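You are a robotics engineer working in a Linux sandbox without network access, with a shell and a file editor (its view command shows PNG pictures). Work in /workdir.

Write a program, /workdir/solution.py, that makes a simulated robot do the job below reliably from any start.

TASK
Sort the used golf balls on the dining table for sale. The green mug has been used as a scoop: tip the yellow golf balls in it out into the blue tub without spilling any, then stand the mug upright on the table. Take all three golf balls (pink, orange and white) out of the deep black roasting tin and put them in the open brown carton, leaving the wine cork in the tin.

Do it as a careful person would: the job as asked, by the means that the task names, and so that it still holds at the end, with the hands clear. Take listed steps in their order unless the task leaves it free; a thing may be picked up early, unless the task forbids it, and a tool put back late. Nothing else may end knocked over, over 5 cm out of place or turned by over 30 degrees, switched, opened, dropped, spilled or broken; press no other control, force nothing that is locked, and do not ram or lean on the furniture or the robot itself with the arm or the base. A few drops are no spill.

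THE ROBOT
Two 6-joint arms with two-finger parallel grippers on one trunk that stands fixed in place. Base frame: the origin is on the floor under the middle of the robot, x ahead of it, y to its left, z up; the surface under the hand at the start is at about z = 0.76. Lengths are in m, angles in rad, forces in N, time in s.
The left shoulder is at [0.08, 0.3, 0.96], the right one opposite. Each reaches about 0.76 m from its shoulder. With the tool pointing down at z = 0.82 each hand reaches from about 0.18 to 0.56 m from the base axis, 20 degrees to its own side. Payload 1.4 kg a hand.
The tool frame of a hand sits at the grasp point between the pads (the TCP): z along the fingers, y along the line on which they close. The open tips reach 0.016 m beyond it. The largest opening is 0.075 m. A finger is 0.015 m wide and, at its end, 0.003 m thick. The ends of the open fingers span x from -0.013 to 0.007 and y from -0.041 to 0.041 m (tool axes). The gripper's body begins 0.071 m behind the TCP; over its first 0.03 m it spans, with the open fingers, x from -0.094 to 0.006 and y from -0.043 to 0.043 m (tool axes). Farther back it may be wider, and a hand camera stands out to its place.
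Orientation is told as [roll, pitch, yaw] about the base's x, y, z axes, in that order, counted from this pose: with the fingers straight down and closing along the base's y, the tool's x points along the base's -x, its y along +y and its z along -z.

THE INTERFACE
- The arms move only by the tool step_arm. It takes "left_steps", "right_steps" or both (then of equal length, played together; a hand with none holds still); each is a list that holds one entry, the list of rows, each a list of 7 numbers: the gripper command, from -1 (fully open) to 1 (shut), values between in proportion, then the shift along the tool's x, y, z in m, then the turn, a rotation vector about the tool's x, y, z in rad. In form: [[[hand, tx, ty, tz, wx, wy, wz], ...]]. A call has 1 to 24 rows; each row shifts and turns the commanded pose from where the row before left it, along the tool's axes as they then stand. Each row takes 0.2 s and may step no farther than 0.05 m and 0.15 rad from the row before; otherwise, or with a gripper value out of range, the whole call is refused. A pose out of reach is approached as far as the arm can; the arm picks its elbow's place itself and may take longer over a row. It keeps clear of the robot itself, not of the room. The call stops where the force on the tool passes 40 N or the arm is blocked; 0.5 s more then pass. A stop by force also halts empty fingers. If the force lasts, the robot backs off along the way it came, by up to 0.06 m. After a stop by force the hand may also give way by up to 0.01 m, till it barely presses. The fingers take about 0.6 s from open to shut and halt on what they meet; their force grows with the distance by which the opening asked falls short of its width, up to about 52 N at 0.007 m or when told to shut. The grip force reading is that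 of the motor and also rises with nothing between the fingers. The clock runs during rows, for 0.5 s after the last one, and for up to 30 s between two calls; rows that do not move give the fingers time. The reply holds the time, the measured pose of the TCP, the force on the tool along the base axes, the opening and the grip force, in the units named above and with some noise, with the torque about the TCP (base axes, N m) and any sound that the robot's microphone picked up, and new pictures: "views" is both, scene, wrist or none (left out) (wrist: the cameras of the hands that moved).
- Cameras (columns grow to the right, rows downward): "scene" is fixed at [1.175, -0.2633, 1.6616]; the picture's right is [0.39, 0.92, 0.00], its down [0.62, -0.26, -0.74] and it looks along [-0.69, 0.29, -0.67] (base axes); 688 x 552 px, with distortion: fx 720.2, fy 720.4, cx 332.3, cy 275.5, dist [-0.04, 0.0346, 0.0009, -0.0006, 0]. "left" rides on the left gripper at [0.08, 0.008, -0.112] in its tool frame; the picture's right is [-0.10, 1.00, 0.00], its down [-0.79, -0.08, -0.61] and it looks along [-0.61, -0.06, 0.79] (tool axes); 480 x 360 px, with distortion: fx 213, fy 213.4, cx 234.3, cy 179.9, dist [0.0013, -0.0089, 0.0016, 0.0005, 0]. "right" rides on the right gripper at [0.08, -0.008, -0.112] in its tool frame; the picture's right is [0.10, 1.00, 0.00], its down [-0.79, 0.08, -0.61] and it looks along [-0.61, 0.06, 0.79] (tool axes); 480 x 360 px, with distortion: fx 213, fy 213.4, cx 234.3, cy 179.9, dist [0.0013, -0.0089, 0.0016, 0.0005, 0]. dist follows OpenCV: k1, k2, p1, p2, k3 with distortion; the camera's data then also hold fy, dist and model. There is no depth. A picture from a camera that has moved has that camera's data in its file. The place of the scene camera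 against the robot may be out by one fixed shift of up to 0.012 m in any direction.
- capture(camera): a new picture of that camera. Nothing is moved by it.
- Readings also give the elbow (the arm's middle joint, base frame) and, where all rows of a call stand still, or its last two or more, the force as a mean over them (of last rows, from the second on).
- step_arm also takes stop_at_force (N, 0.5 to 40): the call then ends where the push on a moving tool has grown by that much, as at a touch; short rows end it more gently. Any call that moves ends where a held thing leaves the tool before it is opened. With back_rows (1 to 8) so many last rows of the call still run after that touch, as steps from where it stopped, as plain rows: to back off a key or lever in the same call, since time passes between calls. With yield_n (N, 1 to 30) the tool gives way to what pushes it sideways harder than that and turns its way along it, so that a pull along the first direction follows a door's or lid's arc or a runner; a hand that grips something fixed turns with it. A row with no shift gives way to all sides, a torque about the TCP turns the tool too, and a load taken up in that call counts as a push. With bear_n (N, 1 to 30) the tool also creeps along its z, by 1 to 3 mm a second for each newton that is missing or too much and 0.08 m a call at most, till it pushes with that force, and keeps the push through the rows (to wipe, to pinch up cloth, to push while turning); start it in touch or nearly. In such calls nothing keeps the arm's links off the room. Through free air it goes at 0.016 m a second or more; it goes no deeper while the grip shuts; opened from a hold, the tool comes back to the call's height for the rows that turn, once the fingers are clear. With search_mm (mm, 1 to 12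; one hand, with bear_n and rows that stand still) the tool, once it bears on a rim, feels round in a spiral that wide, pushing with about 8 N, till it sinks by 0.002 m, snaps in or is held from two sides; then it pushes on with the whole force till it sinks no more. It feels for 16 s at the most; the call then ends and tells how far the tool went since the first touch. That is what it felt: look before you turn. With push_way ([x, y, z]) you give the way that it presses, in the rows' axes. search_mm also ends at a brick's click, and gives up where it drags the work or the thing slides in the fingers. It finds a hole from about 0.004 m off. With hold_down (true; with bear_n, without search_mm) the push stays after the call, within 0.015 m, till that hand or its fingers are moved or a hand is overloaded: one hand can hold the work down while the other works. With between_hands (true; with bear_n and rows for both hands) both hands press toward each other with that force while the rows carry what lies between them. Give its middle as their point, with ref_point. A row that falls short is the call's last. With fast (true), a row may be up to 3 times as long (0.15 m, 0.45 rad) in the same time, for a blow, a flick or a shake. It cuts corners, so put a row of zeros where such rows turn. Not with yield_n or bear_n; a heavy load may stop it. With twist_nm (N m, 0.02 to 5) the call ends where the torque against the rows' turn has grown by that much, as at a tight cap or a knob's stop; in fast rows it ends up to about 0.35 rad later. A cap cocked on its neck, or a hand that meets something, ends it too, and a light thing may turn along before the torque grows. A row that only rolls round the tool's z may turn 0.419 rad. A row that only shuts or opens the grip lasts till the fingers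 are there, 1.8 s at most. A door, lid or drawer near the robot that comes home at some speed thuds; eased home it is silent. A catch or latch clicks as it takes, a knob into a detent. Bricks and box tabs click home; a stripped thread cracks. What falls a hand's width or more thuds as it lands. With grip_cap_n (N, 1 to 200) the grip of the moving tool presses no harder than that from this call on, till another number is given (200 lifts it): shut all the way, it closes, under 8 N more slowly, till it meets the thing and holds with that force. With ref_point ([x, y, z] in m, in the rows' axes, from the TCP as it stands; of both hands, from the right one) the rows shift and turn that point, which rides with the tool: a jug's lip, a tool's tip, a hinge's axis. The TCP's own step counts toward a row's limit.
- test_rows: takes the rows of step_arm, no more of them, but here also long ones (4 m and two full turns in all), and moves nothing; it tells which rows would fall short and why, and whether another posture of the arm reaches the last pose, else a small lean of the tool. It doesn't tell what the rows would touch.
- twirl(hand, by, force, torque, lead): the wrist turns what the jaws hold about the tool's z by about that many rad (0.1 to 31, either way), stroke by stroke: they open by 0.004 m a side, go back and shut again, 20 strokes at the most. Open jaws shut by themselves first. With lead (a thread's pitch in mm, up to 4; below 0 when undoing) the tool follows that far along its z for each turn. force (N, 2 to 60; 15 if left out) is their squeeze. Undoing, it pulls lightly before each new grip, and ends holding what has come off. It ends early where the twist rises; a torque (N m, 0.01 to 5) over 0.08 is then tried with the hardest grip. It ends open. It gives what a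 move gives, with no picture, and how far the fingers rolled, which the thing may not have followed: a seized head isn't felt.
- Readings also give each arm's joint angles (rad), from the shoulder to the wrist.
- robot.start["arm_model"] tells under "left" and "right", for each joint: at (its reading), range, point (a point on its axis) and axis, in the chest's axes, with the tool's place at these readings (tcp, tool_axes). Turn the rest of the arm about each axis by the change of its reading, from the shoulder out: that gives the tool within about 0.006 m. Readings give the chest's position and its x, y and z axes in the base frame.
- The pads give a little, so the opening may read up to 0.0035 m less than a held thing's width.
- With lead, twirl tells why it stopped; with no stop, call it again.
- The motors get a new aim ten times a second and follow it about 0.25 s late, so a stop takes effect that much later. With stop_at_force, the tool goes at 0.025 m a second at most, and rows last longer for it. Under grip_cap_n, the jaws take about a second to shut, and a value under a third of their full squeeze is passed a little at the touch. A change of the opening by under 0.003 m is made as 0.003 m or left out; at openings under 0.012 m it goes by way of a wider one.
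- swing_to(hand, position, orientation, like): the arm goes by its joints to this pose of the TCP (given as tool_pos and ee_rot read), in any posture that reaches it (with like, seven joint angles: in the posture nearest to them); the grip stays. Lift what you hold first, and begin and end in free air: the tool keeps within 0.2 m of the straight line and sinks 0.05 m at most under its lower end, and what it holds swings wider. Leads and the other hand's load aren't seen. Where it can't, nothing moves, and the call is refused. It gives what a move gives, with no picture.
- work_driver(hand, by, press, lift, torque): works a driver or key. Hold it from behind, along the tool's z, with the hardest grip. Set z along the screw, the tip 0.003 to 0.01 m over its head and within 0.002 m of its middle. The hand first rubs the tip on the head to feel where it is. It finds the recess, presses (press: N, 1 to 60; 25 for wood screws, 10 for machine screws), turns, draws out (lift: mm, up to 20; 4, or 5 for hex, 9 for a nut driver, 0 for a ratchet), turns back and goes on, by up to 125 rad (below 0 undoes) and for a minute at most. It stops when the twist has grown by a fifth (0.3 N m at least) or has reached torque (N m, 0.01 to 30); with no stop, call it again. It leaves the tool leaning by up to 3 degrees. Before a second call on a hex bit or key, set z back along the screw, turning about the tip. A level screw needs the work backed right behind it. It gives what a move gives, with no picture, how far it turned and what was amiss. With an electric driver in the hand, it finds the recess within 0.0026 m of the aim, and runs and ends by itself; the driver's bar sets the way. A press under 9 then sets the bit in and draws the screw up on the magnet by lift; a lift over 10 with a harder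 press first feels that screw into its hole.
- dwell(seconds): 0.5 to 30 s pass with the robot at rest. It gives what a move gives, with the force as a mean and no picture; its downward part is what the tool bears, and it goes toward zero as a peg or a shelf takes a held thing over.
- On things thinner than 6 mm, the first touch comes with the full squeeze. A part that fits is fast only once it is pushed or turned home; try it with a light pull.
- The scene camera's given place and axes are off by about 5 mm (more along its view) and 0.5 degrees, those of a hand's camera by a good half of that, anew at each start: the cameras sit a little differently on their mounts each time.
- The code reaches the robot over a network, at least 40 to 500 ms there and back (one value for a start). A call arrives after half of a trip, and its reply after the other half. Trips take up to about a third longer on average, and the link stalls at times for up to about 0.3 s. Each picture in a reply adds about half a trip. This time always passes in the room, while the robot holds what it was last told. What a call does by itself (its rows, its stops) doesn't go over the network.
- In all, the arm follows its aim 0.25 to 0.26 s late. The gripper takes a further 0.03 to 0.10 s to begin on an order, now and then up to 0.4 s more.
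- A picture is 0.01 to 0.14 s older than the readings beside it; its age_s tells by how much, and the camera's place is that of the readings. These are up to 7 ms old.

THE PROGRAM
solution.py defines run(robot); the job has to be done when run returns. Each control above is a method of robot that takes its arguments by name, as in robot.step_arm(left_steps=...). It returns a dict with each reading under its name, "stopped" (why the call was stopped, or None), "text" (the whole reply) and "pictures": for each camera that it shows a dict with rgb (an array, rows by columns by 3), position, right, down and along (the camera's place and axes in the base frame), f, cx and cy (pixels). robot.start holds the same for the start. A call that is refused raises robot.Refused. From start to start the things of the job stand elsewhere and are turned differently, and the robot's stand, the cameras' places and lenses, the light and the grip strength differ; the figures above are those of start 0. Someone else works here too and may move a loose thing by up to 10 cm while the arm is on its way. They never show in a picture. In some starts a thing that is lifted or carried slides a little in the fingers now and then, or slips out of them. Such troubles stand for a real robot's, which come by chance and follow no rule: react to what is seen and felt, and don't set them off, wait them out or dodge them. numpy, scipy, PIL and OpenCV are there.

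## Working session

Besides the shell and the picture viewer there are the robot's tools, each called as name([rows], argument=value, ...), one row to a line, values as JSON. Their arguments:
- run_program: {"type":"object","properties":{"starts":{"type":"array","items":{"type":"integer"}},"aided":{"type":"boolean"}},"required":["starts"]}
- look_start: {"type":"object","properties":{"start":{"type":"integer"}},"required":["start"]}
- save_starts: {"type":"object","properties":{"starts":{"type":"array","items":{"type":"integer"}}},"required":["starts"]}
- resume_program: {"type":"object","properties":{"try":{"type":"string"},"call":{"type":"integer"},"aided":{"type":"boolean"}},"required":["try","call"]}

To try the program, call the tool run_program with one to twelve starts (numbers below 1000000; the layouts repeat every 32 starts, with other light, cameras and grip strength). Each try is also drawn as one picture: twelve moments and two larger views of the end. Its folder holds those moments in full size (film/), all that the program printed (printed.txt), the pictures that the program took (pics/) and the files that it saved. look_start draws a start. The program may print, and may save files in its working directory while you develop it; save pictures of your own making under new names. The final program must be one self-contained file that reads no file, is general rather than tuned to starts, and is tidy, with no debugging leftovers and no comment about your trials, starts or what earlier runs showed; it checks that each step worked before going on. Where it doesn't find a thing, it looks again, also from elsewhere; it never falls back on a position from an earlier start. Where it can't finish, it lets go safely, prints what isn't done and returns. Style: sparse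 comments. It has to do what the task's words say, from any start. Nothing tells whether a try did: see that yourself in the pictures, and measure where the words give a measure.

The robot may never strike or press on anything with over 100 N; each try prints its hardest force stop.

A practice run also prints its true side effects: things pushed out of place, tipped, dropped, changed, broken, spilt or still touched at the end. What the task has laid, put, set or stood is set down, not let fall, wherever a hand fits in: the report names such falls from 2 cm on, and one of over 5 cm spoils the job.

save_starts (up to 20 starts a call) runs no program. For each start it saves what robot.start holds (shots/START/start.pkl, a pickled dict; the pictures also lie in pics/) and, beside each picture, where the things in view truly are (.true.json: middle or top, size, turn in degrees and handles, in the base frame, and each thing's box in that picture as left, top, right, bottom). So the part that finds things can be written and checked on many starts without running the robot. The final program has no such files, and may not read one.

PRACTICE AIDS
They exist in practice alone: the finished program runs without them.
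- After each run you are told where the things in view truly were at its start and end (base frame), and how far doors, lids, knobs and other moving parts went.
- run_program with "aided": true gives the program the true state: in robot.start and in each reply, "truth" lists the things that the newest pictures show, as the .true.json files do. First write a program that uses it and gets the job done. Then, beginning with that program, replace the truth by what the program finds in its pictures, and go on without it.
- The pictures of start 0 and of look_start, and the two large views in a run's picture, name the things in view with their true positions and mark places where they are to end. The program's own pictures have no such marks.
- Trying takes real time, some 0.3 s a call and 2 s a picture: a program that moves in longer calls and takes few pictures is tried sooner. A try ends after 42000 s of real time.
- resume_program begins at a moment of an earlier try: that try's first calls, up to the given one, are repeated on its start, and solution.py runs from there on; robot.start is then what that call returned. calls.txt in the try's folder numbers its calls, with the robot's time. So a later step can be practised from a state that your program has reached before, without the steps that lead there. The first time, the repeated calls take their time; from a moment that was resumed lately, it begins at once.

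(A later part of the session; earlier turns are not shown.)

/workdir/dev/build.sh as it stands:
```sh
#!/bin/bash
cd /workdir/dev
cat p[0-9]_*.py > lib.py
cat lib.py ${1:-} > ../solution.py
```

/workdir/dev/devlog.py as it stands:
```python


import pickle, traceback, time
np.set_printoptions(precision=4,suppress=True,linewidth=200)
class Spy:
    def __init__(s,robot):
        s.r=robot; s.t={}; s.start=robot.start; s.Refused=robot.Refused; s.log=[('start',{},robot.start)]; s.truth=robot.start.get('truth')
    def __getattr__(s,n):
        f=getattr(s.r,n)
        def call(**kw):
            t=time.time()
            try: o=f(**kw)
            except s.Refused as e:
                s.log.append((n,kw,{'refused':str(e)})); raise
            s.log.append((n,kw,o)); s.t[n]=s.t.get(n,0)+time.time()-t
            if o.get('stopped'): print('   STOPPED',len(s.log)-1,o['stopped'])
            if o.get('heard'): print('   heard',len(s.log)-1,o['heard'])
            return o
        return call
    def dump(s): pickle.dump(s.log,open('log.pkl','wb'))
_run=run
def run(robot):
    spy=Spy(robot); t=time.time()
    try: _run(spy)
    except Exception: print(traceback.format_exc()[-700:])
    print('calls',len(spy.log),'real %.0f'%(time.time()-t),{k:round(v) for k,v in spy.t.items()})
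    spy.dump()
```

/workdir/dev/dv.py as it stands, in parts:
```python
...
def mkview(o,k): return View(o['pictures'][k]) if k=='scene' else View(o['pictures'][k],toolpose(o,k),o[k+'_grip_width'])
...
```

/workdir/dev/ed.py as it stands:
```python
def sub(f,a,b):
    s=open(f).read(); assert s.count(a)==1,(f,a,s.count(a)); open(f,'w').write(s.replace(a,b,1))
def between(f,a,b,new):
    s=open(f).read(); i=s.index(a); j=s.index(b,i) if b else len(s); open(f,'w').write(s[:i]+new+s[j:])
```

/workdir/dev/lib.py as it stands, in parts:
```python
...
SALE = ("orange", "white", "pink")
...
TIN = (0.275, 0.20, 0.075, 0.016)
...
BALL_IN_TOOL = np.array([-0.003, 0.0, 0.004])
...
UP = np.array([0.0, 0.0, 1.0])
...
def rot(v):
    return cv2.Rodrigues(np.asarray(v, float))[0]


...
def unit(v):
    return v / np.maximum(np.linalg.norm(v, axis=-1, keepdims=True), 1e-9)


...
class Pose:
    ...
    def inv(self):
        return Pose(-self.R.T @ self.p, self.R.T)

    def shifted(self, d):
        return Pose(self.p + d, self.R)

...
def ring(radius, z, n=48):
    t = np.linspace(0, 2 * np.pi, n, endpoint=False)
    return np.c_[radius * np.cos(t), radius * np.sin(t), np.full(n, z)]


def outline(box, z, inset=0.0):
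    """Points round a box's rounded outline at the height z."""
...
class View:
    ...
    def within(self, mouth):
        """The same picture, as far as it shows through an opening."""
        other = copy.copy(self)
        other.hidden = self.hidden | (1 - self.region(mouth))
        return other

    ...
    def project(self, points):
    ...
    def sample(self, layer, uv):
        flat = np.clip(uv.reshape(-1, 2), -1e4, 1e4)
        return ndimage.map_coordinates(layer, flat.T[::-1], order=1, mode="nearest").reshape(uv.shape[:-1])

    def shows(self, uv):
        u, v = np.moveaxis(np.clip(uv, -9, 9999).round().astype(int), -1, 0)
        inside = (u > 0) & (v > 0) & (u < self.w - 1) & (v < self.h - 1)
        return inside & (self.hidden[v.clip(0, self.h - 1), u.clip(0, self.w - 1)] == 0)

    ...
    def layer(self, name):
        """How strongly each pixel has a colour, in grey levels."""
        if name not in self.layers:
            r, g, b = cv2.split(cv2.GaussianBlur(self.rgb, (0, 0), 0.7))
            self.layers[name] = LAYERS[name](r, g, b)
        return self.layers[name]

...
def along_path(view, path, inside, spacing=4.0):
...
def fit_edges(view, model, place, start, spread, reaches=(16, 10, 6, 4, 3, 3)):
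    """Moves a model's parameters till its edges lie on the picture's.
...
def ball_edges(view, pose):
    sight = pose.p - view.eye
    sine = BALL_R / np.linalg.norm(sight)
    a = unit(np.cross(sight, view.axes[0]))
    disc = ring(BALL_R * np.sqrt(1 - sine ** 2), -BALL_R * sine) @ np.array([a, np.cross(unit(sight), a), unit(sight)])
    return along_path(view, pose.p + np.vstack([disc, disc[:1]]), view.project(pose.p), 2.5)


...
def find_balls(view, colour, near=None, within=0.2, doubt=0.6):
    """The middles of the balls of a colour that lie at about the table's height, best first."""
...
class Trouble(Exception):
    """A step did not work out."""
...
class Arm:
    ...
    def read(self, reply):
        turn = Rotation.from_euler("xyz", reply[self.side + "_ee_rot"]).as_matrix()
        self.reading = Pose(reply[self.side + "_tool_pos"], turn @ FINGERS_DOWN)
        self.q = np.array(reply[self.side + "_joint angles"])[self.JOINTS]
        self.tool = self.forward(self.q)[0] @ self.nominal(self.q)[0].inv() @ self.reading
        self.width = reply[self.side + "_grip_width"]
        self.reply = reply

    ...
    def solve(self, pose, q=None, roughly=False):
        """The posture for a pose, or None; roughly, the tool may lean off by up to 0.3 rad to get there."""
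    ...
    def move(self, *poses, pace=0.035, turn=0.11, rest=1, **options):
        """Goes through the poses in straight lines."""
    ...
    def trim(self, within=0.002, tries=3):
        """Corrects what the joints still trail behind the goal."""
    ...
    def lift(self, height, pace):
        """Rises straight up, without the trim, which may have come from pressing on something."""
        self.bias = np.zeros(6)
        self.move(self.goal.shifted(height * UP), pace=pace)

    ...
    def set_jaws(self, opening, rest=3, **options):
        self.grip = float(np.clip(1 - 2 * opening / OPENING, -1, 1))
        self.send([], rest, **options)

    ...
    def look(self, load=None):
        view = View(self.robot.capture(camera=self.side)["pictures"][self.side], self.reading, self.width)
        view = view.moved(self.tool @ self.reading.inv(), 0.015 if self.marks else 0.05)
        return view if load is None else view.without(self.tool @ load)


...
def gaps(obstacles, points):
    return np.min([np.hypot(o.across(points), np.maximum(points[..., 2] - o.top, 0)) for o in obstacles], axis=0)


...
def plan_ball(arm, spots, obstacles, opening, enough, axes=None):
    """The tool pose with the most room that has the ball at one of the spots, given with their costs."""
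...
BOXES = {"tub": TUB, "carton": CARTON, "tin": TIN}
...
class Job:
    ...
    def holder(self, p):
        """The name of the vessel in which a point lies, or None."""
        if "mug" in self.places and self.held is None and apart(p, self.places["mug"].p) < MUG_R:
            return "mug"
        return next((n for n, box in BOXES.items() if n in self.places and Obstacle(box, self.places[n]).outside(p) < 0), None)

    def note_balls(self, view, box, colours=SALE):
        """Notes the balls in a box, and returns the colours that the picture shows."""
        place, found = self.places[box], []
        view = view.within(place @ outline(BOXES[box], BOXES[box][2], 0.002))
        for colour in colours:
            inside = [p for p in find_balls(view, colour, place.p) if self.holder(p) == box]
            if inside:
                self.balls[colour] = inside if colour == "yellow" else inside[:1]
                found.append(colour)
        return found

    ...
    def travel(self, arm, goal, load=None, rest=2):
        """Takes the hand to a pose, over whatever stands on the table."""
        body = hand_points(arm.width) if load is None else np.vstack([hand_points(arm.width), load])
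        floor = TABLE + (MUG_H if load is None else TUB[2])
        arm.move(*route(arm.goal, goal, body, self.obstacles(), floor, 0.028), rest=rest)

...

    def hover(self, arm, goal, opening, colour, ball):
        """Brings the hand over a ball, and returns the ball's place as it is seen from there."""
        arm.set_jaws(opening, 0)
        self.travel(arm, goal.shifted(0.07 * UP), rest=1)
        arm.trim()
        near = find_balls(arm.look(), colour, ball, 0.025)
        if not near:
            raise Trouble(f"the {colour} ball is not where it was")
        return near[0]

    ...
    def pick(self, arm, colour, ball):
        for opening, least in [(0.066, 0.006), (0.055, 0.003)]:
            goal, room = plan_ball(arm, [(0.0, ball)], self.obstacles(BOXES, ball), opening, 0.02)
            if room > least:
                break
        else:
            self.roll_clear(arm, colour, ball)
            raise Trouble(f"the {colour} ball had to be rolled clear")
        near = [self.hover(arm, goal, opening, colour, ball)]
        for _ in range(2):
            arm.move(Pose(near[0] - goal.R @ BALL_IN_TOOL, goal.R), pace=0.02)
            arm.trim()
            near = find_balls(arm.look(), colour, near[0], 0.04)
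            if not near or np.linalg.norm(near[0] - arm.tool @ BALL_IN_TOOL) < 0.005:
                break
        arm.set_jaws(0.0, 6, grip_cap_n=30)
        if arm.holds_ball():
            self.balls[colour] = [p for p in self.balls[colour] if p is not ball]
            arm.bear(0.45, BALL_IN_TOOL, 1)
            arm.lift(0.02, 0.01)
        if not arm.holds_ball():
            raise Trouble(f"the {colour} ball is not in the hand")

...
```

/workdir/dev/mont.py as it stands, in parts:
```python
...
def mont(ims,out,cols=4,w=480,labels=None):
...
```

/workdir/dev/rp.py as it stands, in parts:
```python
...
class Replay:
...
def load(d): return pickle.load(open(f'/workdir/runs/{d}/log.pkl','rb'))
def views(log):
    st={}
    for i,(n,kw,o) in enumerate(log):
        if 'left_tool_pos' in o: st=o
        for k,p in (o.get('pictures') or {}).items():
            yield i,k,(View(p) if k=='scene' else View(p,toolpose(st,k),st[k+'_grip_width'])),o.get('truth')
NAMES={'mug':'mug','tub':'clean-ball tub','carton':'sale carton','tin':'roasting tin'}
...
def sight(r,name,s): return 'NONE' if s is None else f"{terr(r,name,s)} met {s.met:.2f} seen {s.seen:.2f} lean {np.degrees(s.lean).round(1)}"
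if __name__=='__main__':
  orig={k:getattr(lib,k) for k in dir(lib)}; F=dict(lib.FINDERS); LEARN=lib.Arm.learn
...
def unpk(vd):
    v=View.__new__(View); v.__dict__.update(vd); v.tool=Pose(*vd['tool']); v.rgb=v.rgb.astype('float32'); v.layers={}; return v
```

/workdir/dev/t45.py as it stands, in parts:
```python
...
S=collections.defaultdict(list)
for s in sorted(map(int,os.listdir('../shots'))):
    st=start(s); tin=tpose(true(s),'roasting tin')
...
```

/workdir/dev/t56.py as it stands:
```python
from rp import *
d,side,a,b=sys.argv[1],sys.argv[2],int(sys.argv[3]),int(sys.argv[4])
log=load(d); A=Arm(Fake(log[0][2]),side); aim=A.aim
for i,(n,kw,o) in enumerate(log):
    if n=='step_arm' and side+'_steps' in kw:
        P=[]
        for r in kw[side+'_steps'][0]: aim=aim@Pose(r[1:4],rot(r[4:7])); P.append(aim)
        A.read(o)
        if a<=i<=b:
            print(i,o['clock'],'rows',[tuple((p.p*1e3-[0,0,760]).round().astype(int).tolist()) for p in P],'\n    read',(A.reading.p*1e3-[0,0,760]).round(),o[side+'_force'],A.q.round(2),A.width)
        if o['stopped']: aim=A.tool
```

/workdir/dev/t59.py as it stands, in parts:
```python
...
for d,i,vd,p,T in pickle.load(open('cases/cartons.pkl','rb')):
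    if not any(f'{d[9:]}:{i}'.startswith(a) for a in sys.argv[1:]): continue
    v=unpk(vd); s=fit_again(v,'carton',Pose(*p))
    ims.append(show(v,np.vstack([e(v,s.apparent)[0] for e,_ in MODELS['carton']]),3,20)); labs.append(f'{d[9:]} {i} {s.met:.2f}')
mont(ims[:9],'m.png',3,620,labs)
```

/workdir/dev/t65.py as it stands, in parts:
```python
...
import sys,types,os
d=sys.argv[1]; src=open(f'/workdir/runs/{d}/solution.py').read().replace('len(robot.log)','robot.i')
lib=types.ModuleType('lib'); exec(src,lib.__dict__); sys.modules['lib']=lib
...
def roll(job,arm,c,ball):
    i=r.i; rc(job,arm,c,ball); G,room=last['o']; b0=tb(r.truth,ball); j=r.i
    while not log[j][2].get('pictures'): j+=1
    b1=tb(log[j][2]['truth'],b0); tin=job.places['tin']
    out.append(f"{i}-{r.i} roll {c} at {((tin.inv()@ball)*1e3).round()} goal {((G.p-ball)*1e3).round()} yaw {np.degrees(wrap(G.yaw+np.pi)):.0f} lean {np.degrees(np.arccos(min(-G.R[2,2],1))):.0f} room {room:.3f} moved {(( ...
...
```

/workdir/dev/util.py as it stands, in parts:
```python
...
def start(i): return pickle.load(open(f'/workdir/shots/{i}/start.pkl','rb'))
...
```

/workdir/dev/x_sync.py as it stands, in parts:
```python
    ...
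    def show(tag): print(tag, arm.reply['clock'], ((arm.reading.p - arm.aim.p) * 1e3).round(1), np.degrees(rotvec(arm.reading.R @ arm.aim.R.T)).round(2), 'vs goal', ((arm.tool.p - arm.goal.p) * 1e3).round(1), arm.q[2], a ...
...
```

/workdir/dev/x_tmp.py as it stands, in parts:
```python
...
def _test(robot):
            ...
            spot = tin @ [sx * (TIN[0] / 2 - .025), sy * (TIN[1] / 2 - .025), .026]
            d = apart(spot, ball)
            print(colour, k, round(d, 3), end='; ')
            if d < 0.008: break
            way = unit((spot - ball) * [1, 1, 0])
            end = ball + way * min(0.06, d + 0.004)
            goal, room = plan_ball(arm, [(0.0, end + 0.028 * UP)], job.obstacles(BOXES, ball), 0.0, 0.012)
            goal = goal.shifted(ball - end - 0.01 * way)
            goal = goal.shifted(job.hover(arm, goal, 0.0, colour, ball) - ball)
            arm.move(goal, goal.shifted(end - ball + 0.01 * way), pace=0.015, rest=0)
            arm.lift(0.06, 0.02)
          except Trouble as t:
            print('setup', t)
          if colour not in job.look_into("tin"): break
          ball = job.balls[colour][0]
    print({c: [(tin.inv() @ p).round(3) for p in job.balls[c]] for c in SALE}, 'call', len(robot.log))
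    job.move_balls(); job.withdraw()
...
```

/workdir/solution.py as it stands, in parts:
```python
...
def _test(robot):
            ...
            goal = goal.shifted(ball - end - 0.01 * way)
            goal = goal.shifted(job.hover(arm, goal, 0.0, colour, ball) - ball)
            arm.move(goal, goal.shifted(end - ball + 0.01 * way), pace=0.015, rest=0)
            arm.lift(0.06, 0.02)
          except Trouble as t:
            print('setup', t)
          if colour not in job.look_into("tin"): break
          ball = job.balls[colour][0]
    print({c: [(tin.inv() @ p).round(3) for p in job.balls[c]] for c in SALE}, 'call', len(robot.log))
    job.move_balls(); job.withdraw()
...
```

View /workdir/dev/m.png

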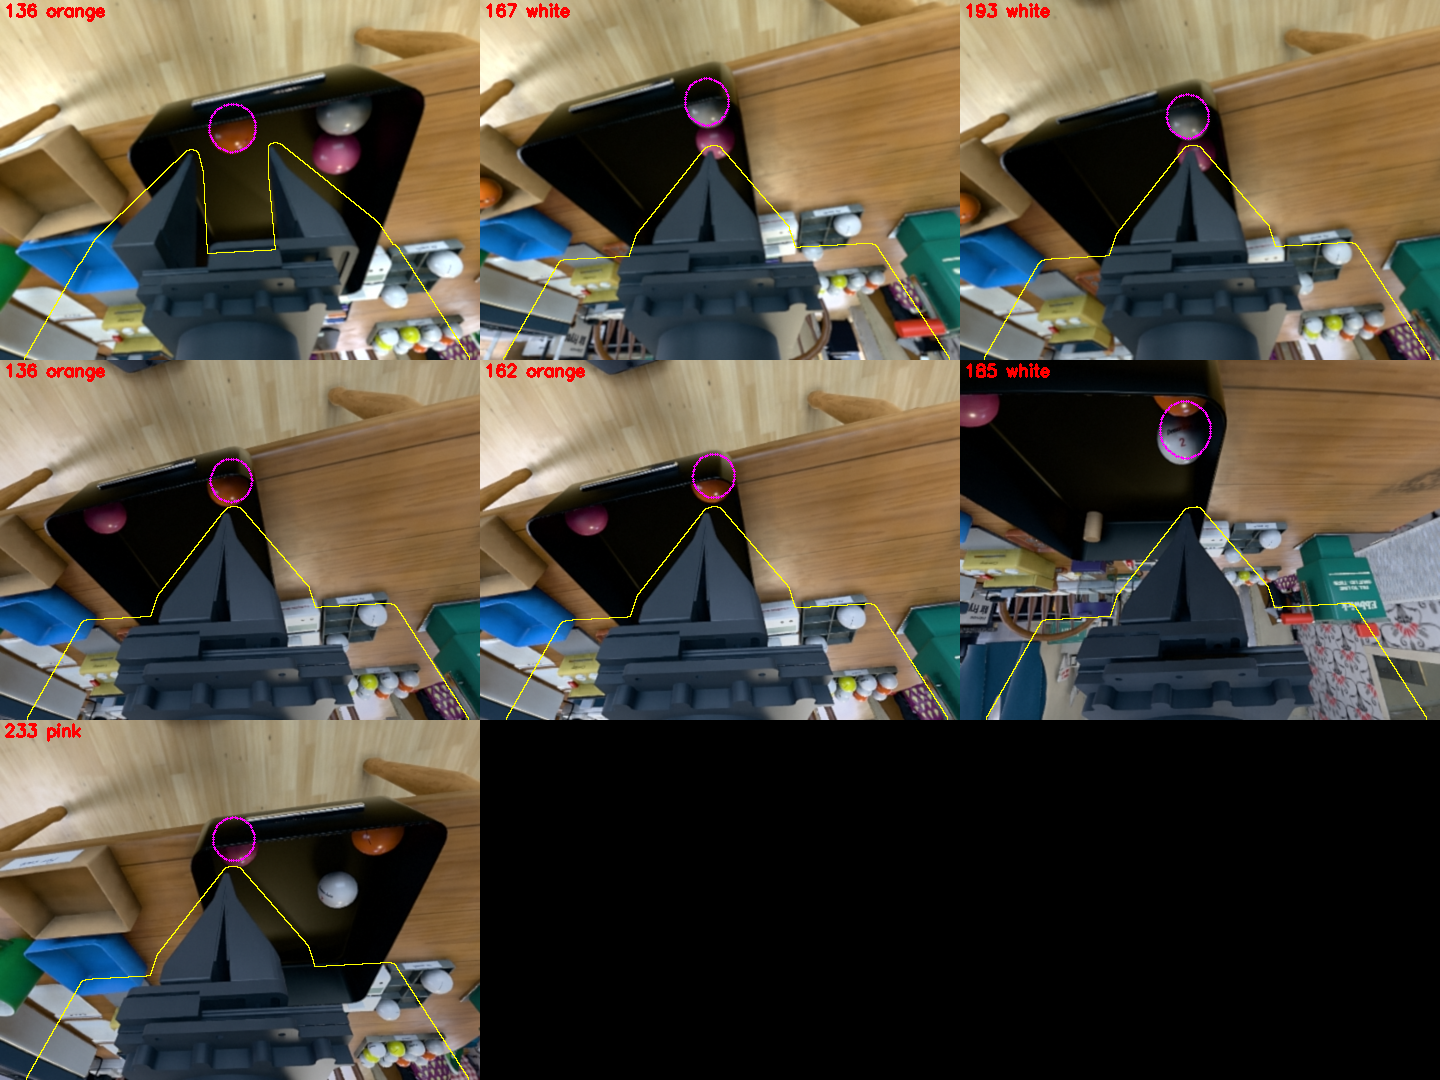

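```bash
cd /workdir/dev; cat > e1.py <<'EOF'
from ed import *
between('p6_task.py','    def hover(self','        arm.set_jaws(0.0, 6, grip_cap_n=30)','''    def hover(self, arm, goal, opening):
        arm.set_jaws(opening, 0)
        self.travel(arm, goal.shifted(0.07 * UP), rest=1)
        arm.trim()

    def sight_ball(self, arm, colour, ball, within):
        """A ball's place as the hand sees it from where it is, or None."""
        view, box = arm.look(), self.holder(ball)
        near = find_balls(self.inside(view, box) if box in BOXES else view, colour, ball, within)
        return near[0] if near else None

    def roll_clear(self, arm, colour, ball):
        """Rolls a ball with the shut fingertips to where there is room to grip it."""
        obstacles = self.obstacles(BOXES, ball)
        way = max(ring(1.0, 0.0, 24), key=lambda way: gaps(obstacles, ball + np.outer([0.015, 0.03, 0.045], way)).sum())
        goal, room = plan_ball(arm, [(0.0, ball + 0.006 * way + 0.028 * UP)], obstacles, 0.0, 0.02)
        if room < 0.002:
            raise Trouble(f"the fingers have no room at the {colour} ball")
        self.hover(arm, goal, 0.0)
        seen = self.sight_ball(arm, colour, ball, 0.015)
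        goal = goal if seen is None else goal.shifted(seen - ball)
        stroke = [(0, 0.02), (-0.018, 0.01), (-0.018, 0), (0.035, 0), (0.045, 0.02)]
        arm.move(*[goal.shifted(ahead * way + up * UP) for ahead, up in stroke], pace=0.01, rest=0)
        arm.lift(0.04, 0.02)

    def pick(self, arm, colour, ball):
        for opening, least in [(0.066, 0.006), (0.055, 0.003)]:
            goal, room = plan_ball(arm, [(0.0, ball)], self.obstacles(BOXES, ball), opening, 0.02)
            if room > least:
                break
        else:
            self.roll_clear(arm, colour, ball)
            raise Trouble(f"the {colour} ball had to be rolled clear")
        self.hover(arm, goal, opening)
        seen = self.sight_ball(arm, colour, ball, 0.025)
        if seen is None:
            raise Trouble(f"the {colour} ball is not where it was")
        for _ in range(2):
            arm.move(Pose(seen - goal.R @ BALL_IN_TOOL, goal.R), pace=0.02)
            arm.trim()
            seen = self.sight_ball(arm, colour, seen, 0.02)
            if seen is None or np.linalg.norm(seen - arm.tool @ BALL_IN_TOOL) < 0.005:
                break
''')
sub('p6_task.py','''    def note_balls(self, view, box, colours=SALE):
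        """Notes the balls in a box, and returns the colours that the picture shows."""
        place, found = self.places[box], []
        view = view.within(place @ outline(BOXES[box], BOXES[box][2], 0.002))
        for colour in colours:
            inside = [p for p in find_balls(view, colour, place.p) if self.holder(p) == box]
            if inside:
                self.balls[colour] = inside if colour == "yellow" else inside[:1]
''','''    def inside(self, view, box):
        return view.within(self.places[box] @ outline(BOXES[box], BOXES[box][2], 0.002))

    def note_balls(self, view, box, colours=SALE):
        """Notes the balls in a box, and returns the colours that the picture shows."""
        view, found = self.inside(view, box), []
        for colour in colours:
            there = [p for p in find_balls(view, colour, self.places[box].p) if self.holder(p) == box]
            if there:
                self.balls[colour] = there if colour == "yellow" else there[:1]
''')
EOF
python3 e1.py; ./build.sh devlog.py; cat > t66.py <<'EOF'
# hover / close looks: with and without the box's mouth
import sys,types,os
d=sys.argv[1]; src=open(f'/workdir/runs/{d}/solution.py').read().replace('len(robot.log)','robot.i')
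import lib as new
lib=types.ModuleType('lib'); exec(src,lib.__dict__); sys.modules['lib']=lib
from rp import *
import io,contextlib
cv2.setNumThreads(1)
log=load(d); r=Replay(log); out=[]; fb=lib.find_balls; J=[]; ini=lib.Job.__init__; C=[]
def pk(v): return dict(v.__dict__,layers={},rgb=v.rgb.astype('uint8'),tool=v.tool and (v.tool.p,v.tool.R))
def init(j,robot): ini(j,robot); J.append(j)
def f(v,c,*a,**k):
    o=fb(v,c,*a,**k)
    if len(a)==2 and a[1]<.05: t=J[0].places['tin']; C.append((d,r.i,pk(v),c,a,(t.p,t.R),o))
    return o
lib.find_balls=f; lib.Job.__init__=init
try:
    with contextlib.redirect_stdout(io.StringIO()): lib._run(r)
except (Done,lib.Trouble,lib.Lost): pass
pickle.dump(C,open(f'cases/close_{d}.pkl','wb'))
EOF
ls ../runs | grep -E '^029|^025_start10(28|39|47|50|51|43)' | timeout 560 xargs -P2 -n1 python3 t66.py; cat > t67.py <<'EOF'
from rp import *
import glob
ims=[];labs=[]
for f in sorted(glob.glob('cases/close_*')):
    out=[]
    for d,i,vd,c,a,t,o in pickle.load(open(f,'rb')):
        v=unpk(vd); w=v.within(Pose(*t)@outline(TIN,TIN[2],.002)); n=find_balls(w,c,*a)
        s=lambda o: str(((o[0]-a[0])*1e3).round().astype(int).tolist()).replace(' ','') if o else '-'
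        if not(o and n and np.linalg.norm(o[0]-n[0])<.002): out.append(f"{i}{c[0]}{'H' if a[1]<.03 else 'C'} {s(o)}>{s(n)}")
        if not n and f'{d[9:]}:{i}' in sys.argv: ims.append(show(w,ball_edges(v,Pose(a[0],np.eye(3)))[0],1,crop=False)); labs.append(f'{d[9:]} {i}')
    print(f[12:-4],' '.join(out))
if ims: mont(ims[:6],'m.png',3,480,labs)
EOF
python3 t67.py
```

```text
025_start1028 60oC ->-
025_start1039 64oC ->-
025_start1043 
025_start1047 65oC ->-
025_start1050 59oC ->-
025_start1051 67oC ->-
029_start1025 33oH [9,0,-6]>[3,1,0] 39oH ->[1,3,1] 43oH [8,2,-2]>[1,2,1] 136oH ->[0,-1,2] 144oH [3,-2,-2]>[0,-1,2] 149oC ->- 167wH ->[3,0,1] 176wH ->[2,1,1] 185wH ->[1,1,2] 193wH ->[2,1,0] 202wH ->[2,0,1]
029_start1028 136oH ->[6,-5,-1] 154oH ->[6,-2,-1] 162oH ->[7,-4,-2] 170oH ->[6,-3,0] 185wH ->- 217pH [15,5,-6]>[7,5,2] 225pH [16,2,-8]>[7,3,1] 233pH ->[7,3,1] 239pH ->[7,3,1] 246pH ->[7,3,1]
```

```bash
cd /workdir/dev; sed -i 's/self.sight_ball(arm, colour, seen, 0.02)/self.sight_ball(arm, colour, seen, 0.04)/; s/self.sight_ball(arm, colour, ball, 0.015)/self.sight_ball(arm, colour, ball, 0.025)/' p6_task.py; ./build.sh devlog.py; python3 t56.py 029_start1025 left 152 161 | cut -c1-420; python3 - <<'EOF'
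from rp import *
for i,k,v,T in views(load('029_start1025')):
    if 148<i<165: print(i,k,[t['centre'] for t in T if t['name']=='clean-ball tub'])
EOF
python3 - <<'EOF'
s=open('/workdir/dev/x_roll.py').read()
s=s.replace('goal = goal.shifted(job.hover(arm, goal, 0.0, colour, ball) - ball)','job.hover(arm, goal, 0.0); s = job.sight_ball(arm, colour, ball, .025); goal = goal if s is None else goal.shifted(s - ball)')
open('/workdir/dev/x_roll.py','w').write(s)
EOF
cat devlog.py x_roll.py > x_tmp.py; ./build.sh x_tmp.py
```

```text
152 214.6 rows [(449, 94, 30), (449, 94, 37), (449, 94, 43), (449, 94, 43)] 
    read [446.  95.  32.] [0.3, 0.1, -2.3] [0.46 1.01 1.07 1.09 1.57 0.26] 0.0409
153 218.7 rows [(449, 94, 70), (450, 94, 96), (450, 94, 123), (449, 65, 119), (452, 38, 119), (454, 11, 119), (456, -17, 118), (458, -44, 105), (459, -70, 85), (465, -101, 91), (467, -128, 92), (469, -155, 92), (466, -151, 76), (466, -151, 76)] 
    read [ 465. -151.   82.] [-0.9, 0.6, 1.8] [0.93 0.95 1.16 0.28 2.04 0.44] 0.0409
154 219.7 rows [(469, -155, 81), (469, -155, 81)] 
    read [ 467. -154.   81.] [-6.1, 10.7, 0.4] [0.94 0.96 1.14 0.29 2.04 0.44] 0.0409
156 221.3 rows [(470, -157, 101), (478, -157, 89), (476, -154, 65)] 
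    read [ 478. -156.   71.] [-2.7, 2.5, 2.2] [0.92 1.01 1.09 0.28 2.03 0.43] 0.0409
157 223.2 rows [(476, -154, 55), (476, -153, 45), (475, -153, 35), (475, -153, 25), (475, -153, 15), (475, -153, 15)] 
    read [ 476. -154.   21.] [1.9, -3.4, 0.3] [0.92 1.1  1.14 0.15 2.03 0.43] 0.0409
158 225.2 rows [(475, -153, 15), (475, -153, 15), (475, -153, 15), (475, -153, 15)] 
    read [ 476. -155.   21.] [0.1, 0.3, 0.1] [0.92 1.09 1.14 0.14 2.03 0.44] 0.0489
159 226.7 rows [(476, -156, 46), (477, -156, 62), (477, -156, 79), (477, -156, 96), (477, -156, 96)] 
    read [ 477. -154.   83.] [2.1, -4.5, -1.4] [0.92 1.   1.07 0.33 2.03 0.43] 0.0489
161 230.7 rows [(477, -156, 115), (477, -156, 134), (474, -127, 129), (473, -99, 129), (470, -71, 135), (469, -43, 146), (468, -16, 158), (467, 11, 169), (466, 38, 180), (468, 63, 198), (468, 90, 209), (467, 117, 220), (462, 146, 215), (462, 146, 215), (462, 146, 215), (462, 146, 215)] 
    read [465. 145. 209.] [5.2, -2.5, 0.5] [0.37 0.41 1.39 0.93 1.58 0.02] 0.0489
149 left [[0.58, -0.174, 0.782]]
155 left [[0.58, -0.174, 0.782]]
160 left [[0.57, -0.229, 0.782]]
162 left [[0.57, -0.229, 0.782]]
164 left [[0.57, -0.229, 0.782]]
```

run_program(starts=[1025,1028], aided=true)

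```text
start 1025: the program ran to its end; ended at 397 s after 251 calls; force stops 0; side effects: none; picture: runs/030_start1025/film.png
truly, at the start (base frame, m): mug middle [0.541, -0.341, 0.807], turned 174.0 degrees; clean-ball tub middle [0.58, -0.174, 0.782], turned -96.0 degrees; golf ball middle [0.554, -0.355, 0.822], turned 15.0 degrees; dining table top [0.538, -0.089, 0.76], turned -96.0 degrees; muddy golf ball middle [0.489, 0.117, 0.785], turned -96.0 degrees; sale carton middle [0.449, -0.13, 0.782], turned -90.0 degrees; muddy golf ball middle [0.628, 0.103, 0.785], turned -96.0 degrees; muddy golf ball middle [0.558, 0.11, 0.785], turned -96.0 degrees; roasting tin middle [0.555, 0.11, 0.797], turned -96.0 degrees; monoxide detector test button middle [0.736, 0.178, 0.797], slid to -0.0 (shut 0.0, open 0.003); vacuum sealer start button middle [0.662, -0.694, 0.882], slid to -0.0 (shut 0.0, open 0.003); muddy golf ball middle [0.765, 0.346, 0.784], turned -10.0 degrees; wine cork middle [0.661, 0.034, 0.786], turned -96.0 degrees; monoxide detector middle [0.771, 0.204, 0.777], turned -96.0 degrees; vacuum sealer stop button middle [0.656, -0.754, 0.882], slid to -0.0 (shut 0.0, open 0.003); monoxide detector battery flap middle [0.798, 0.202, 0.798], turned to -0.0 degrees (shut 0.0, open 120.0)
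truly, at the end (base frame, m): mug middle [0.541, -0.341, 0.807], turned 174.0 degrees; clean-ball tub middle [0.58, -0.174, 0.782], turned -96.0 degrees; golf ball middle [0.554, -0.355, 0.822], turned 15.0 degrees; dining table top [0.538, -0.089, 0.76], turned -96.0 degrees; muddy golf ball middle [0.463, 0.086, 0.785], turned 32.0 degrees; sale carton middle [0.449, -0.13, 0.782], turned -90.0 degrees; muddy golf ball middle [0.451, 0.193, 0.785], turned -100.0 degrees; muddy golf ball middle [0.446, 0.142, 0.785], turned -160.0 degrees; roasting tin middle [0.555, 0.11, 0.797], turned -96.0 degrees; wine cork middle [0.661, 0.034, 0.786], turned -96.0 degrees; twenty pence coin middle [0.72, -0.137, 0.765], turned 129.0 degrees; ten pence coin middle [0.723, -0.107, 0.765], turned 146.0 degrees; one penny coin middle [0.726, -0.078, 0.765], turned 87.0 degrees; pound coin middle [0.728, -0.049, 0.765], turned -154.0 degrees; twenty pence coin middle [0.75, -0.14, 0.765], turned 129.0 degrees; pound coin middle [0.752, -0.11, 0.765], turned 17.0 degrees
truly, parts that move: monoxide detector test button slides from 0 (shut) to 3 (open) mm: -0 at the start, -0 to -0 on the way, -0 at the end; vacuum sealer start button slides from 0 (shut) to 3 (open) mm: -0 at the start, -0 to -0 on the way, -0 at the end; vacuum sealer stop button slides from 0 (shut) to 3 (open) mm: -0 at the start, -0 to -0 on the way, -0 at the end; monoxide detector battery flap turns from 0 (shut) to 120 (open) degrees: -0 at the start, -0 to -0 on the way, -0 at the end; battery tester contact slider slides from 0 (shut) to 10 (open) mm: 0 at the start, 0 to 0 on the way, 0 at the end
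orange 0 0.085; orange 1 0.055; orange 2 0.018; orange 3 0.007; white 0 0.132; white 1 0.028; white 2 0.004; pink 0 0.087; pink 1 0.101; pink 2 0.109; pink 3 0.122; pink 4 0.144; {'orange': [array([-0.114, -0.068,  0.025])], 'white': [array([-0.109,  0.077,  0.024])], 'pink': [array([-0.066,  0.073,  0.024])]} call 105
the orange ball had to be rolled clear
the orange ball had to be rolled clear
the orange ball had to be rolled clear
the orange ball had to be rolled clear
the orange ball had to be rolled clear
the white ball had to be rolled clear
the white ball had to be rolled clear
the white ball had to be rolled clear
the white ball had to be rolled clear
the white ball had to be rolled clear
the pink ball had to be rolled clear
the pink ball had to be rolled clear
the fingers have no room at the pink ball
the fingers have no room at the pink ball
the fingers have no room at the pink ball
Traceback (most recent call last):
  File "solution.py", line 1652, in run
    try: _run(spy)
         ~~~~^^^^^
  File "solution.py", line 1689, in _test
    job.move_balls(); job.withdraw()
    ~~~~~~~~~~~~~~^^
  File "solution.py", line 1598, in move_balls
    raise Trouble("not seen in the carton: " + ", ".join(to_do))
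<run_path>.Trouble: not seen in the carton: orange, white, pink

calls 252 real 890 {'swing_to': 3, 'step_arm': 769, 'capture': 79}

start 1028: the program ran to its end; ended at 474 s after 233 calls; force stops 0; side effects: none; picture: runs/030_start1028/film.png
truly, at the start (base frame, m): mug middle [0.531, -0.239, 0.807], turned -177.0 degrees; clean-ball tub middle [0.556, -0.112, 0.782], turned 7.0 degrees; muddy golf ball middle [0.551, -0.225, 0.788], turned -74.0 degrees; golf ball middle [0.547, -0.251, 0.822], turned 24.0 degrees; dining table top [0.491, 0.01, 0.76], turned -87.0 degrees; muddy golf ball middle [0.41, 0.205, 0.785], turned -87.0 degrees; sale carton middle [0.42, -0.074, 0.782], turned -87.0 degrees; muddy golf ball middle [0.55, 0.213, 0.785], turned -87.0 degrees; muddy golf ball middle [0.48, 0.209, 0.785], turned -87.0 degrees; roasting tin middle [0.477, 0.209, 0.797], turned -87.0 degrees; monoxide detector test button middle [0.645, 0.304, 0.797], slid to -0.0 (shut 0.0, open 0.003); wine cork middle [0.593, 0.15, 0.786], turned -87.0 degrees; monoxide detector middle [0.676, 0.335, 0.777], turned -87.0 degrees; monoxide detector battery flap middle [0.703, 0.336, 0.798], turned to -0.0 degrees (shut 0.0, open 120.0); battery tester middle [0.676, 0.189, 0.777], turned -87.0 degrees; muddy golf ball middle [0.649, 0.475, 0.784], turned -2.0 degrees
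truly, at the end (base frame, m): mug middle [0.531, -0.239, 0.807], turned -177.0 degrees; clean-ball tub middle [0.556, -0.112, 0.782], turned 7.0 degrees; muddy golf ball middle [0.551, -0.225, 0.788], turned -74.0 degrees; golf ball middle [0.547, -0.251, 0.822], turned 24.0 degrees; dining table top [0.491, 0.01, 0.76], turned -87.0 degrees; muddy golf ball middle [0.439, -0.119, 0.785], turned -89.0 degrees; sale carton middle [0.42, -0.074, 0.782], turned -87.0 degrees; muddy golf ball middle [0.402, -0.096, 0.785], turned -126.0 degrees; muddy golf ball middle [0.427, -0.053, 0.785], turned 41.0 degrees; roasting tin middle [0.477, 0.209, 0.797], turned -87.0 degrees; monoxide detector test button middle [0.645, 0.304, 0.797], slid to -0.0 (shut 0.0, open 0.003); muddy golf ball middle [0.649, 0.475, 0.784], turned -2.0 degrees; monoxide detector middle [0.676, 0.335, 0.777], turned -87.0 degrees; wine cork middle [0.593, 0.15, 0.786], turned -87.0 degrees
truly, parts that move: monoxide detector test button slides from 0 (shut) to 3 (open) mm: -0 at the start, -0 to -0 on the way, -0 at the end; monoxide detector battery flap turns from 0 (shut) to 120 (open) degrees: -0 at the start, -0 to -0 on the way, -0 at the end; vacuum sealer start button slides from 0 (shut) to 3 (open) mm: -0 at the start, -0 to -0 on the way, -0 at the end; label printer balls button slides from 0 (shut) to 3 (open) mm: -0 at the start, -0 to -0 on the way, -0 at the end; battery tester contact slider slides from 0 (shut) to 10 (open) mm: 0 at the start, 0 to 0 on the way, 0 at the end
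orange 0 0.083; orange 1 0.045; orange 2 0.012; orange 3 0.003; white 0 0.137; white 1 0.106; white 2 0.071; white 3 0.055; white 4 0.024; pink 0 0.206; pink 1 0.16; pink 2 0.117; pink 3 0.073; pink 4 0.028; {'orange': [array([-0.11 ,  0.076,  0.026])], 'white': [array([0.11 , 0.071, 0.024])], 'pink': [array([-0.106, -0.073,  0.024])]} call 126
the orange ball had to be rolled clear
the orange ball had to be rolled clear
the white ball had to be rolled clear
the pink ball had to be rolled clear
the pink ball had to be rolled clear
calls 234 real 1018 {'swing_to': 4, 'step_arm': 852, 'capture': 134}
```

```bash
cd /workdir/dev; ./build.sh devlog.py; cat x_finger.py; timeout 500 python3 x_finger.py 2>&1 | tail -25 | cut -c1-200
```

```text
import pickle
def run(robot):
    L,R=Arm(robot,'left'),Arm(robot,'right'); out=[]
    R.set_jaws(0.0,0)
    R.move(Pose([0.42,-0.05,0.98],hand_axes(0.3,rad(50))))
    t=R.goal@[-0.015,0,-0.01]
    for yaw,lean,d in ((-1.27,70,0.2),(-1.27,55,0.2)):
        Rm=hand_axes(yaw,rad(lean)); pose=Pose(t-Rm@(CAMERA+d*unit(np.array([-0.3,0,1]))),Rm)
        print(L.reaches([pose],0.02))
        try:
            L.move(L.goal.shifted(0.1*UP) if not out else L.goal,pose,rest=3)
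        except Trouble as e: print(e); continue
        out.append((robot.capture(camera='left')['pictures']['left'],L.reply))
    R.set_jaws(0.013,3)
    for yaw,lean in ((1.2,20),(1.7,10),(-0.8,0),(-1.2,0)):
        try: R.move(Pose(R.goal.p,hand_axes(yaw,rad(lean))),rest=3)
        except Trouble as e: print(e); continue
        out.append((robot.capture(camera='left')['pictures']['left'],R.reply))
    out.append((robot.capture(camera='right')['pictures']['right'],R.reply))
    pickle.dump(out,open('f.pkl','wb'))
```

```bash
cd /workdir/dev; cat > t68.py <<'EOF'
from rp import *
ims=[];labs=[]
for d in ['025_start1025','025_start1043','025_start1047','025_start1050']:
    log=load(d); vs=[(i,v) for i,k,v,T in views(log) if k=='left']; i,v=vs[2]
    print(d,(v.tool.inv()@v.eye*1e3).round(1),(v.axes@v.tool.R).round(3)[2],v.f,v.c)
    b=np.linspace(0,.07,30); w=.0375
    P=np.vstack([np.c_[x,s*y,.016-b] for s in(-1,1) for x,y in [(-.013-1.07*b,w+0*b),(.007+0*b,w+0*b),(.007+0*b,w+.003+.33*b)]])
    ims.append(show(v,v.tool@P,2,crop=False,hid=False)[240:660,60:900]); labs.append(d)
mont(ims,'m.png',2,840,labs)
EOF
python3 t68.py
```

```text
025_start1025 [  79.5    8.5 -111.1] [-0.61  -0.059  0.79 ] [213.  213.4] [234.3 179.9]
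025_start1043 [  79.8    8.3 -111.7] [-0.608 -0.06   0.792] [213.  213.4] [234.3 179.9]
025_start1047 [  80.     8.3 -111.7] [-0.609 -0.06   0.791] [213.  213.4] [234.3 179.9]
025_start1050 [  80.     8.7 -111.5] [-0.609 -0.059  0.791] [213.  213.4] [234.3 179.9]
```

View /workdir/dev/m.png

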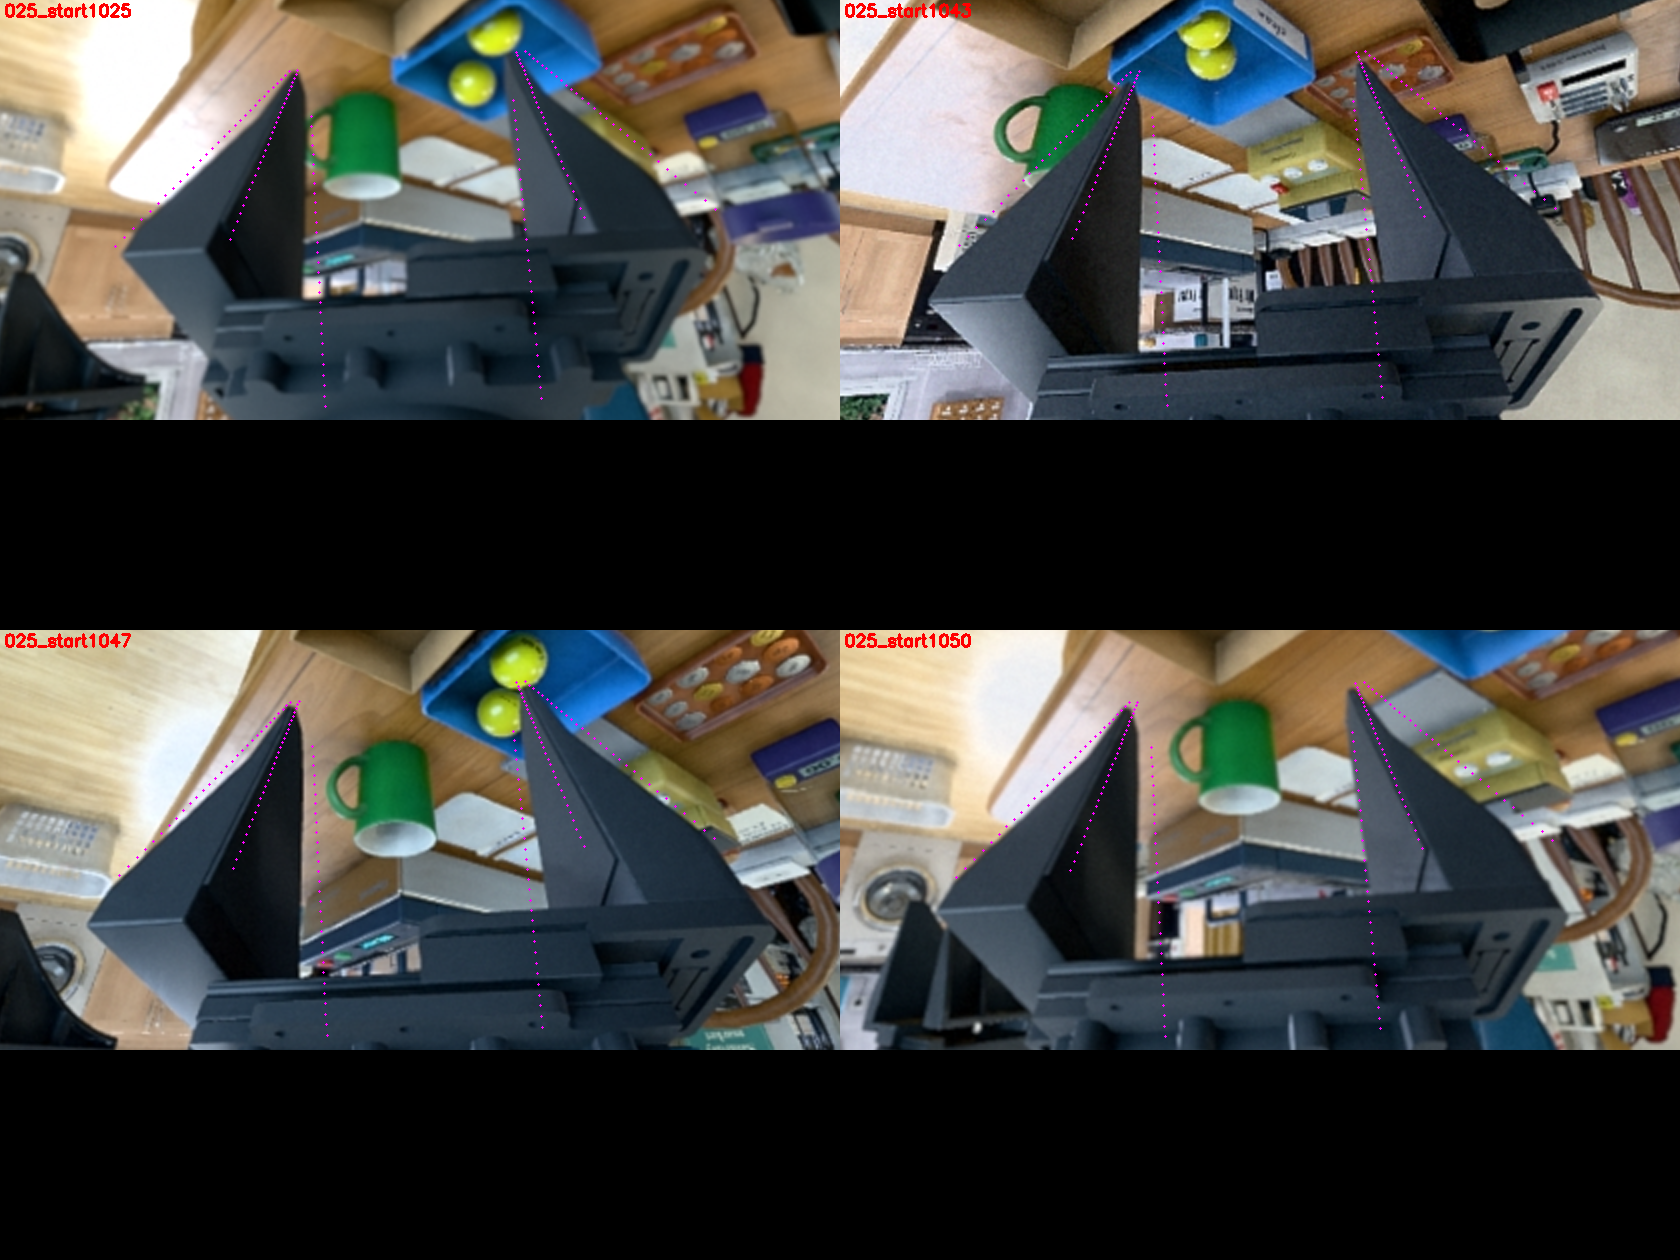

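```bash
cd /workdir/dev; cat > t69.py <<'EOF'
from rp import *
import os
cv2.setNumThreads(1)
F=np.array([(-45,1,-16),(-8,1,16),(4,1.5,16),(5,9,-18),(6,23.5,-50),(6,24,-62)])*1e-3
def edges_of(F,w):
    def edges(view,pose):
        parts=[]
        for s in (-1,1):
            path=pose@((F+[0,w/2,0])*[1,s,1]); parts.append(along_path(view,path,view.project(path[[0,1,4]]).mean(0)))
        return np.vstack([p for p,_ in parts]),np.vstack([n for _,n in parts])
    return edges
def step(view,lines):
    red=np.log(view.sample(view.layer('red'),lines)+15)
    return 2*np.gradient(red,axis=1)/0.12*np.roll(view.sample(view.layer('warm'),lines)<8,5,axis=1)
def fit(v,F,w):
    return fit_edges(v,[(edges_of(F,w),step)],lambda x:v.tool@Pose(x[:3],rot(x[3:])),np.zeros(6),[.005]*3+[.005]*3,(20,14,10,6,4,3,3))
if __name__=='__main__':
    V=[]
    for i in sorted(os.listdir('../shots'),key=int):
        st=start(i); V+=[(mkview(st,k),st[k+'_grip_width']) for k in('left','right')]
    for it in range(4):
        R=[fit(v,F,w) for v,w in V]; X=np.array([r[0] for r in R]); M=np.array([r[1] for r in R]); good=M>np.percentile(M,40)
        print(it,np.percentile(M,[10,50,90]).round(2),'mean',(X[good].mean(0)*1e3).round(1),'sd',(X[good].std(0)*1e3).round(1))
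        H=np.eye(18)/.003**2; g=np.zeros(18); t=np.linspace(.1,.9,9)[:,None]
        def pts(F,w): return np.vstack([((F[k]*(1-t)+F[k+1]*t)+[0,w/2,0])*[1,s,1] for s in(-1,1) for k in range(5)])
        for (v,w),x in zip([a for a,b in zip(V,good) if b],X[good]):
            pr=lambda F,x:v.project(v.tool@Pose(x[:3],rot(x[3:]))@pts(F,w)); uv=pr(F,x)
            d=np.repeat(uv[8::9]-uv[0::9],9,0); n=unit(d@np.array([[0,1],[-1,0]])); c=np.repeat([uv[:45][[0,9,35]].mean(0),uv[45:][[0,9,35]].mean(0)],45,0); n*=np.sign(((uv-c)*n).sum(1,keepdims=True))
            o=np.arange(-7,7.1,.5); sc=step(v,uv[:,None]+o[:,None]*n[:,None])*(abs(o)<=4); e=o[sc.argmax(1)]; W=(sc.max(1)>.6)/(1+(e/2)**2)/1.5**2
            A=np.stack([((pr(F+1e-4*k.reshape(6,3),x)-uv)*n).sum(1)/1e-4 for k in np.eye(18)],1); B=np.stack([((pr(F,x+1e-4*k)-uv)*n).sum(1)/1e-4 for k in np.eye(6)],1)
            Hb=B.T@(B*W[:,None])+np.eye(6)/.005**2; gb=B.T@(W*e)-x/.005**2; C=A.T@(B*W[:,None])
            H+=A.T@(A*W[:,None])-C@np.linalg.solve(Hb,C.T); g+=A.T@(W*e)-C@np.linalg.solve(Hb,gb)
        F=F+np.linalg.solve(H,g).reshape(6,3); print((F*1e3).round(1).tolist())
    np.save('F.npy',F); ims=[];labs=[]
    for v,w in V[2:8]:
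        x,m,_=fit(v,F,w); ims.append(show(v,edges_of(F,w)(v,v.tool@Pose(x[:3],rot(x[3:])))[0],2,10,hid=False)); labs.append(f'{m:.2f} {(x[:3]*1e3).round(1)}')
    cv2.imwrite('m.png',np.vstack([np.hstack([cv2.resize(i,(640,300)) for i in ims[k:k+2]]) for k in(0,2)])); print(labs)
EOF
sed -i 's/^def fit(v,F,w):/def fit(v,F,w):\n    v.hidden=v.hidden*0/' t69.py; timeout 570 python3 t69.py
```

```text
0 [0.45 0.57 0.67] mean [1.5 0.1 0.8 2.5 8.5 1.2] sd [2.8 2.1 3.6 6.5 2.5 1.5]
[[-51.8, 5.1, -8.0], [-4.4, -0.5, 11.4], [6.7, 1.0, 17.4], [5.9, 7.7, -13.3], [11.3, 19.3, -53.8], [14.9, 16.8, -62.7]]
1 [0.53 0.67 0.79] mean [ 0.8  0.1 -0.5 -0.2  3.   1.9] sd [2.6 2.1 3.3 3.7 2.7 2.4]
[[-51.0, 5.4, -9.7], [-2.7, -1.2, 8.5], [7.4, 1.0, 18.0], [6.5, 7.4, -12.4], [11.4, 19.4, -53.3], [15.8, 16.5, -62.4]]
2 [0.54 0.68 0.78] mean [ 0.1 -0.  -0.2 -1.1  1.1  0.8] sd [2.7 2.  3.2 3.4 2.6 2. ]
[[-49.6, 4.7, -13.7], [-2.5, -1.3, 7.9], [7.7, 0.9, 17.7], [6.9, 7.2, -12.7], [11.0, 19.5, -52.6], [15.9, 16.4, -62.5]]
3 [0.54 0.68 0.77] mean [ 0.2 -0.  -0.4 -0.8  0.9  0.3] sd [2.7 2.  3.1 3.4 2.4 1.9]
[[-48.0, 4.1, -17.2], [-2.3, -1.4, 7.3], [8.1, 0.7, 17.0], [7.1, 7.1, -12.8], [10.7, 19.7, -52.3], [16.0, 16.5, -62.6]]
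['0.67 [-4.7 -0.1  3.8]', '0.78 [-1.6 -2.1  1.9]', '0.62 [-1.6  1.6 -2.6]', '0.77 [ 0.5  3.2 -0.1]', '0.61 [ 0.7 -1.5 -4.8]', '0.79 [ 0.7 -2.9 -0.8]']
```

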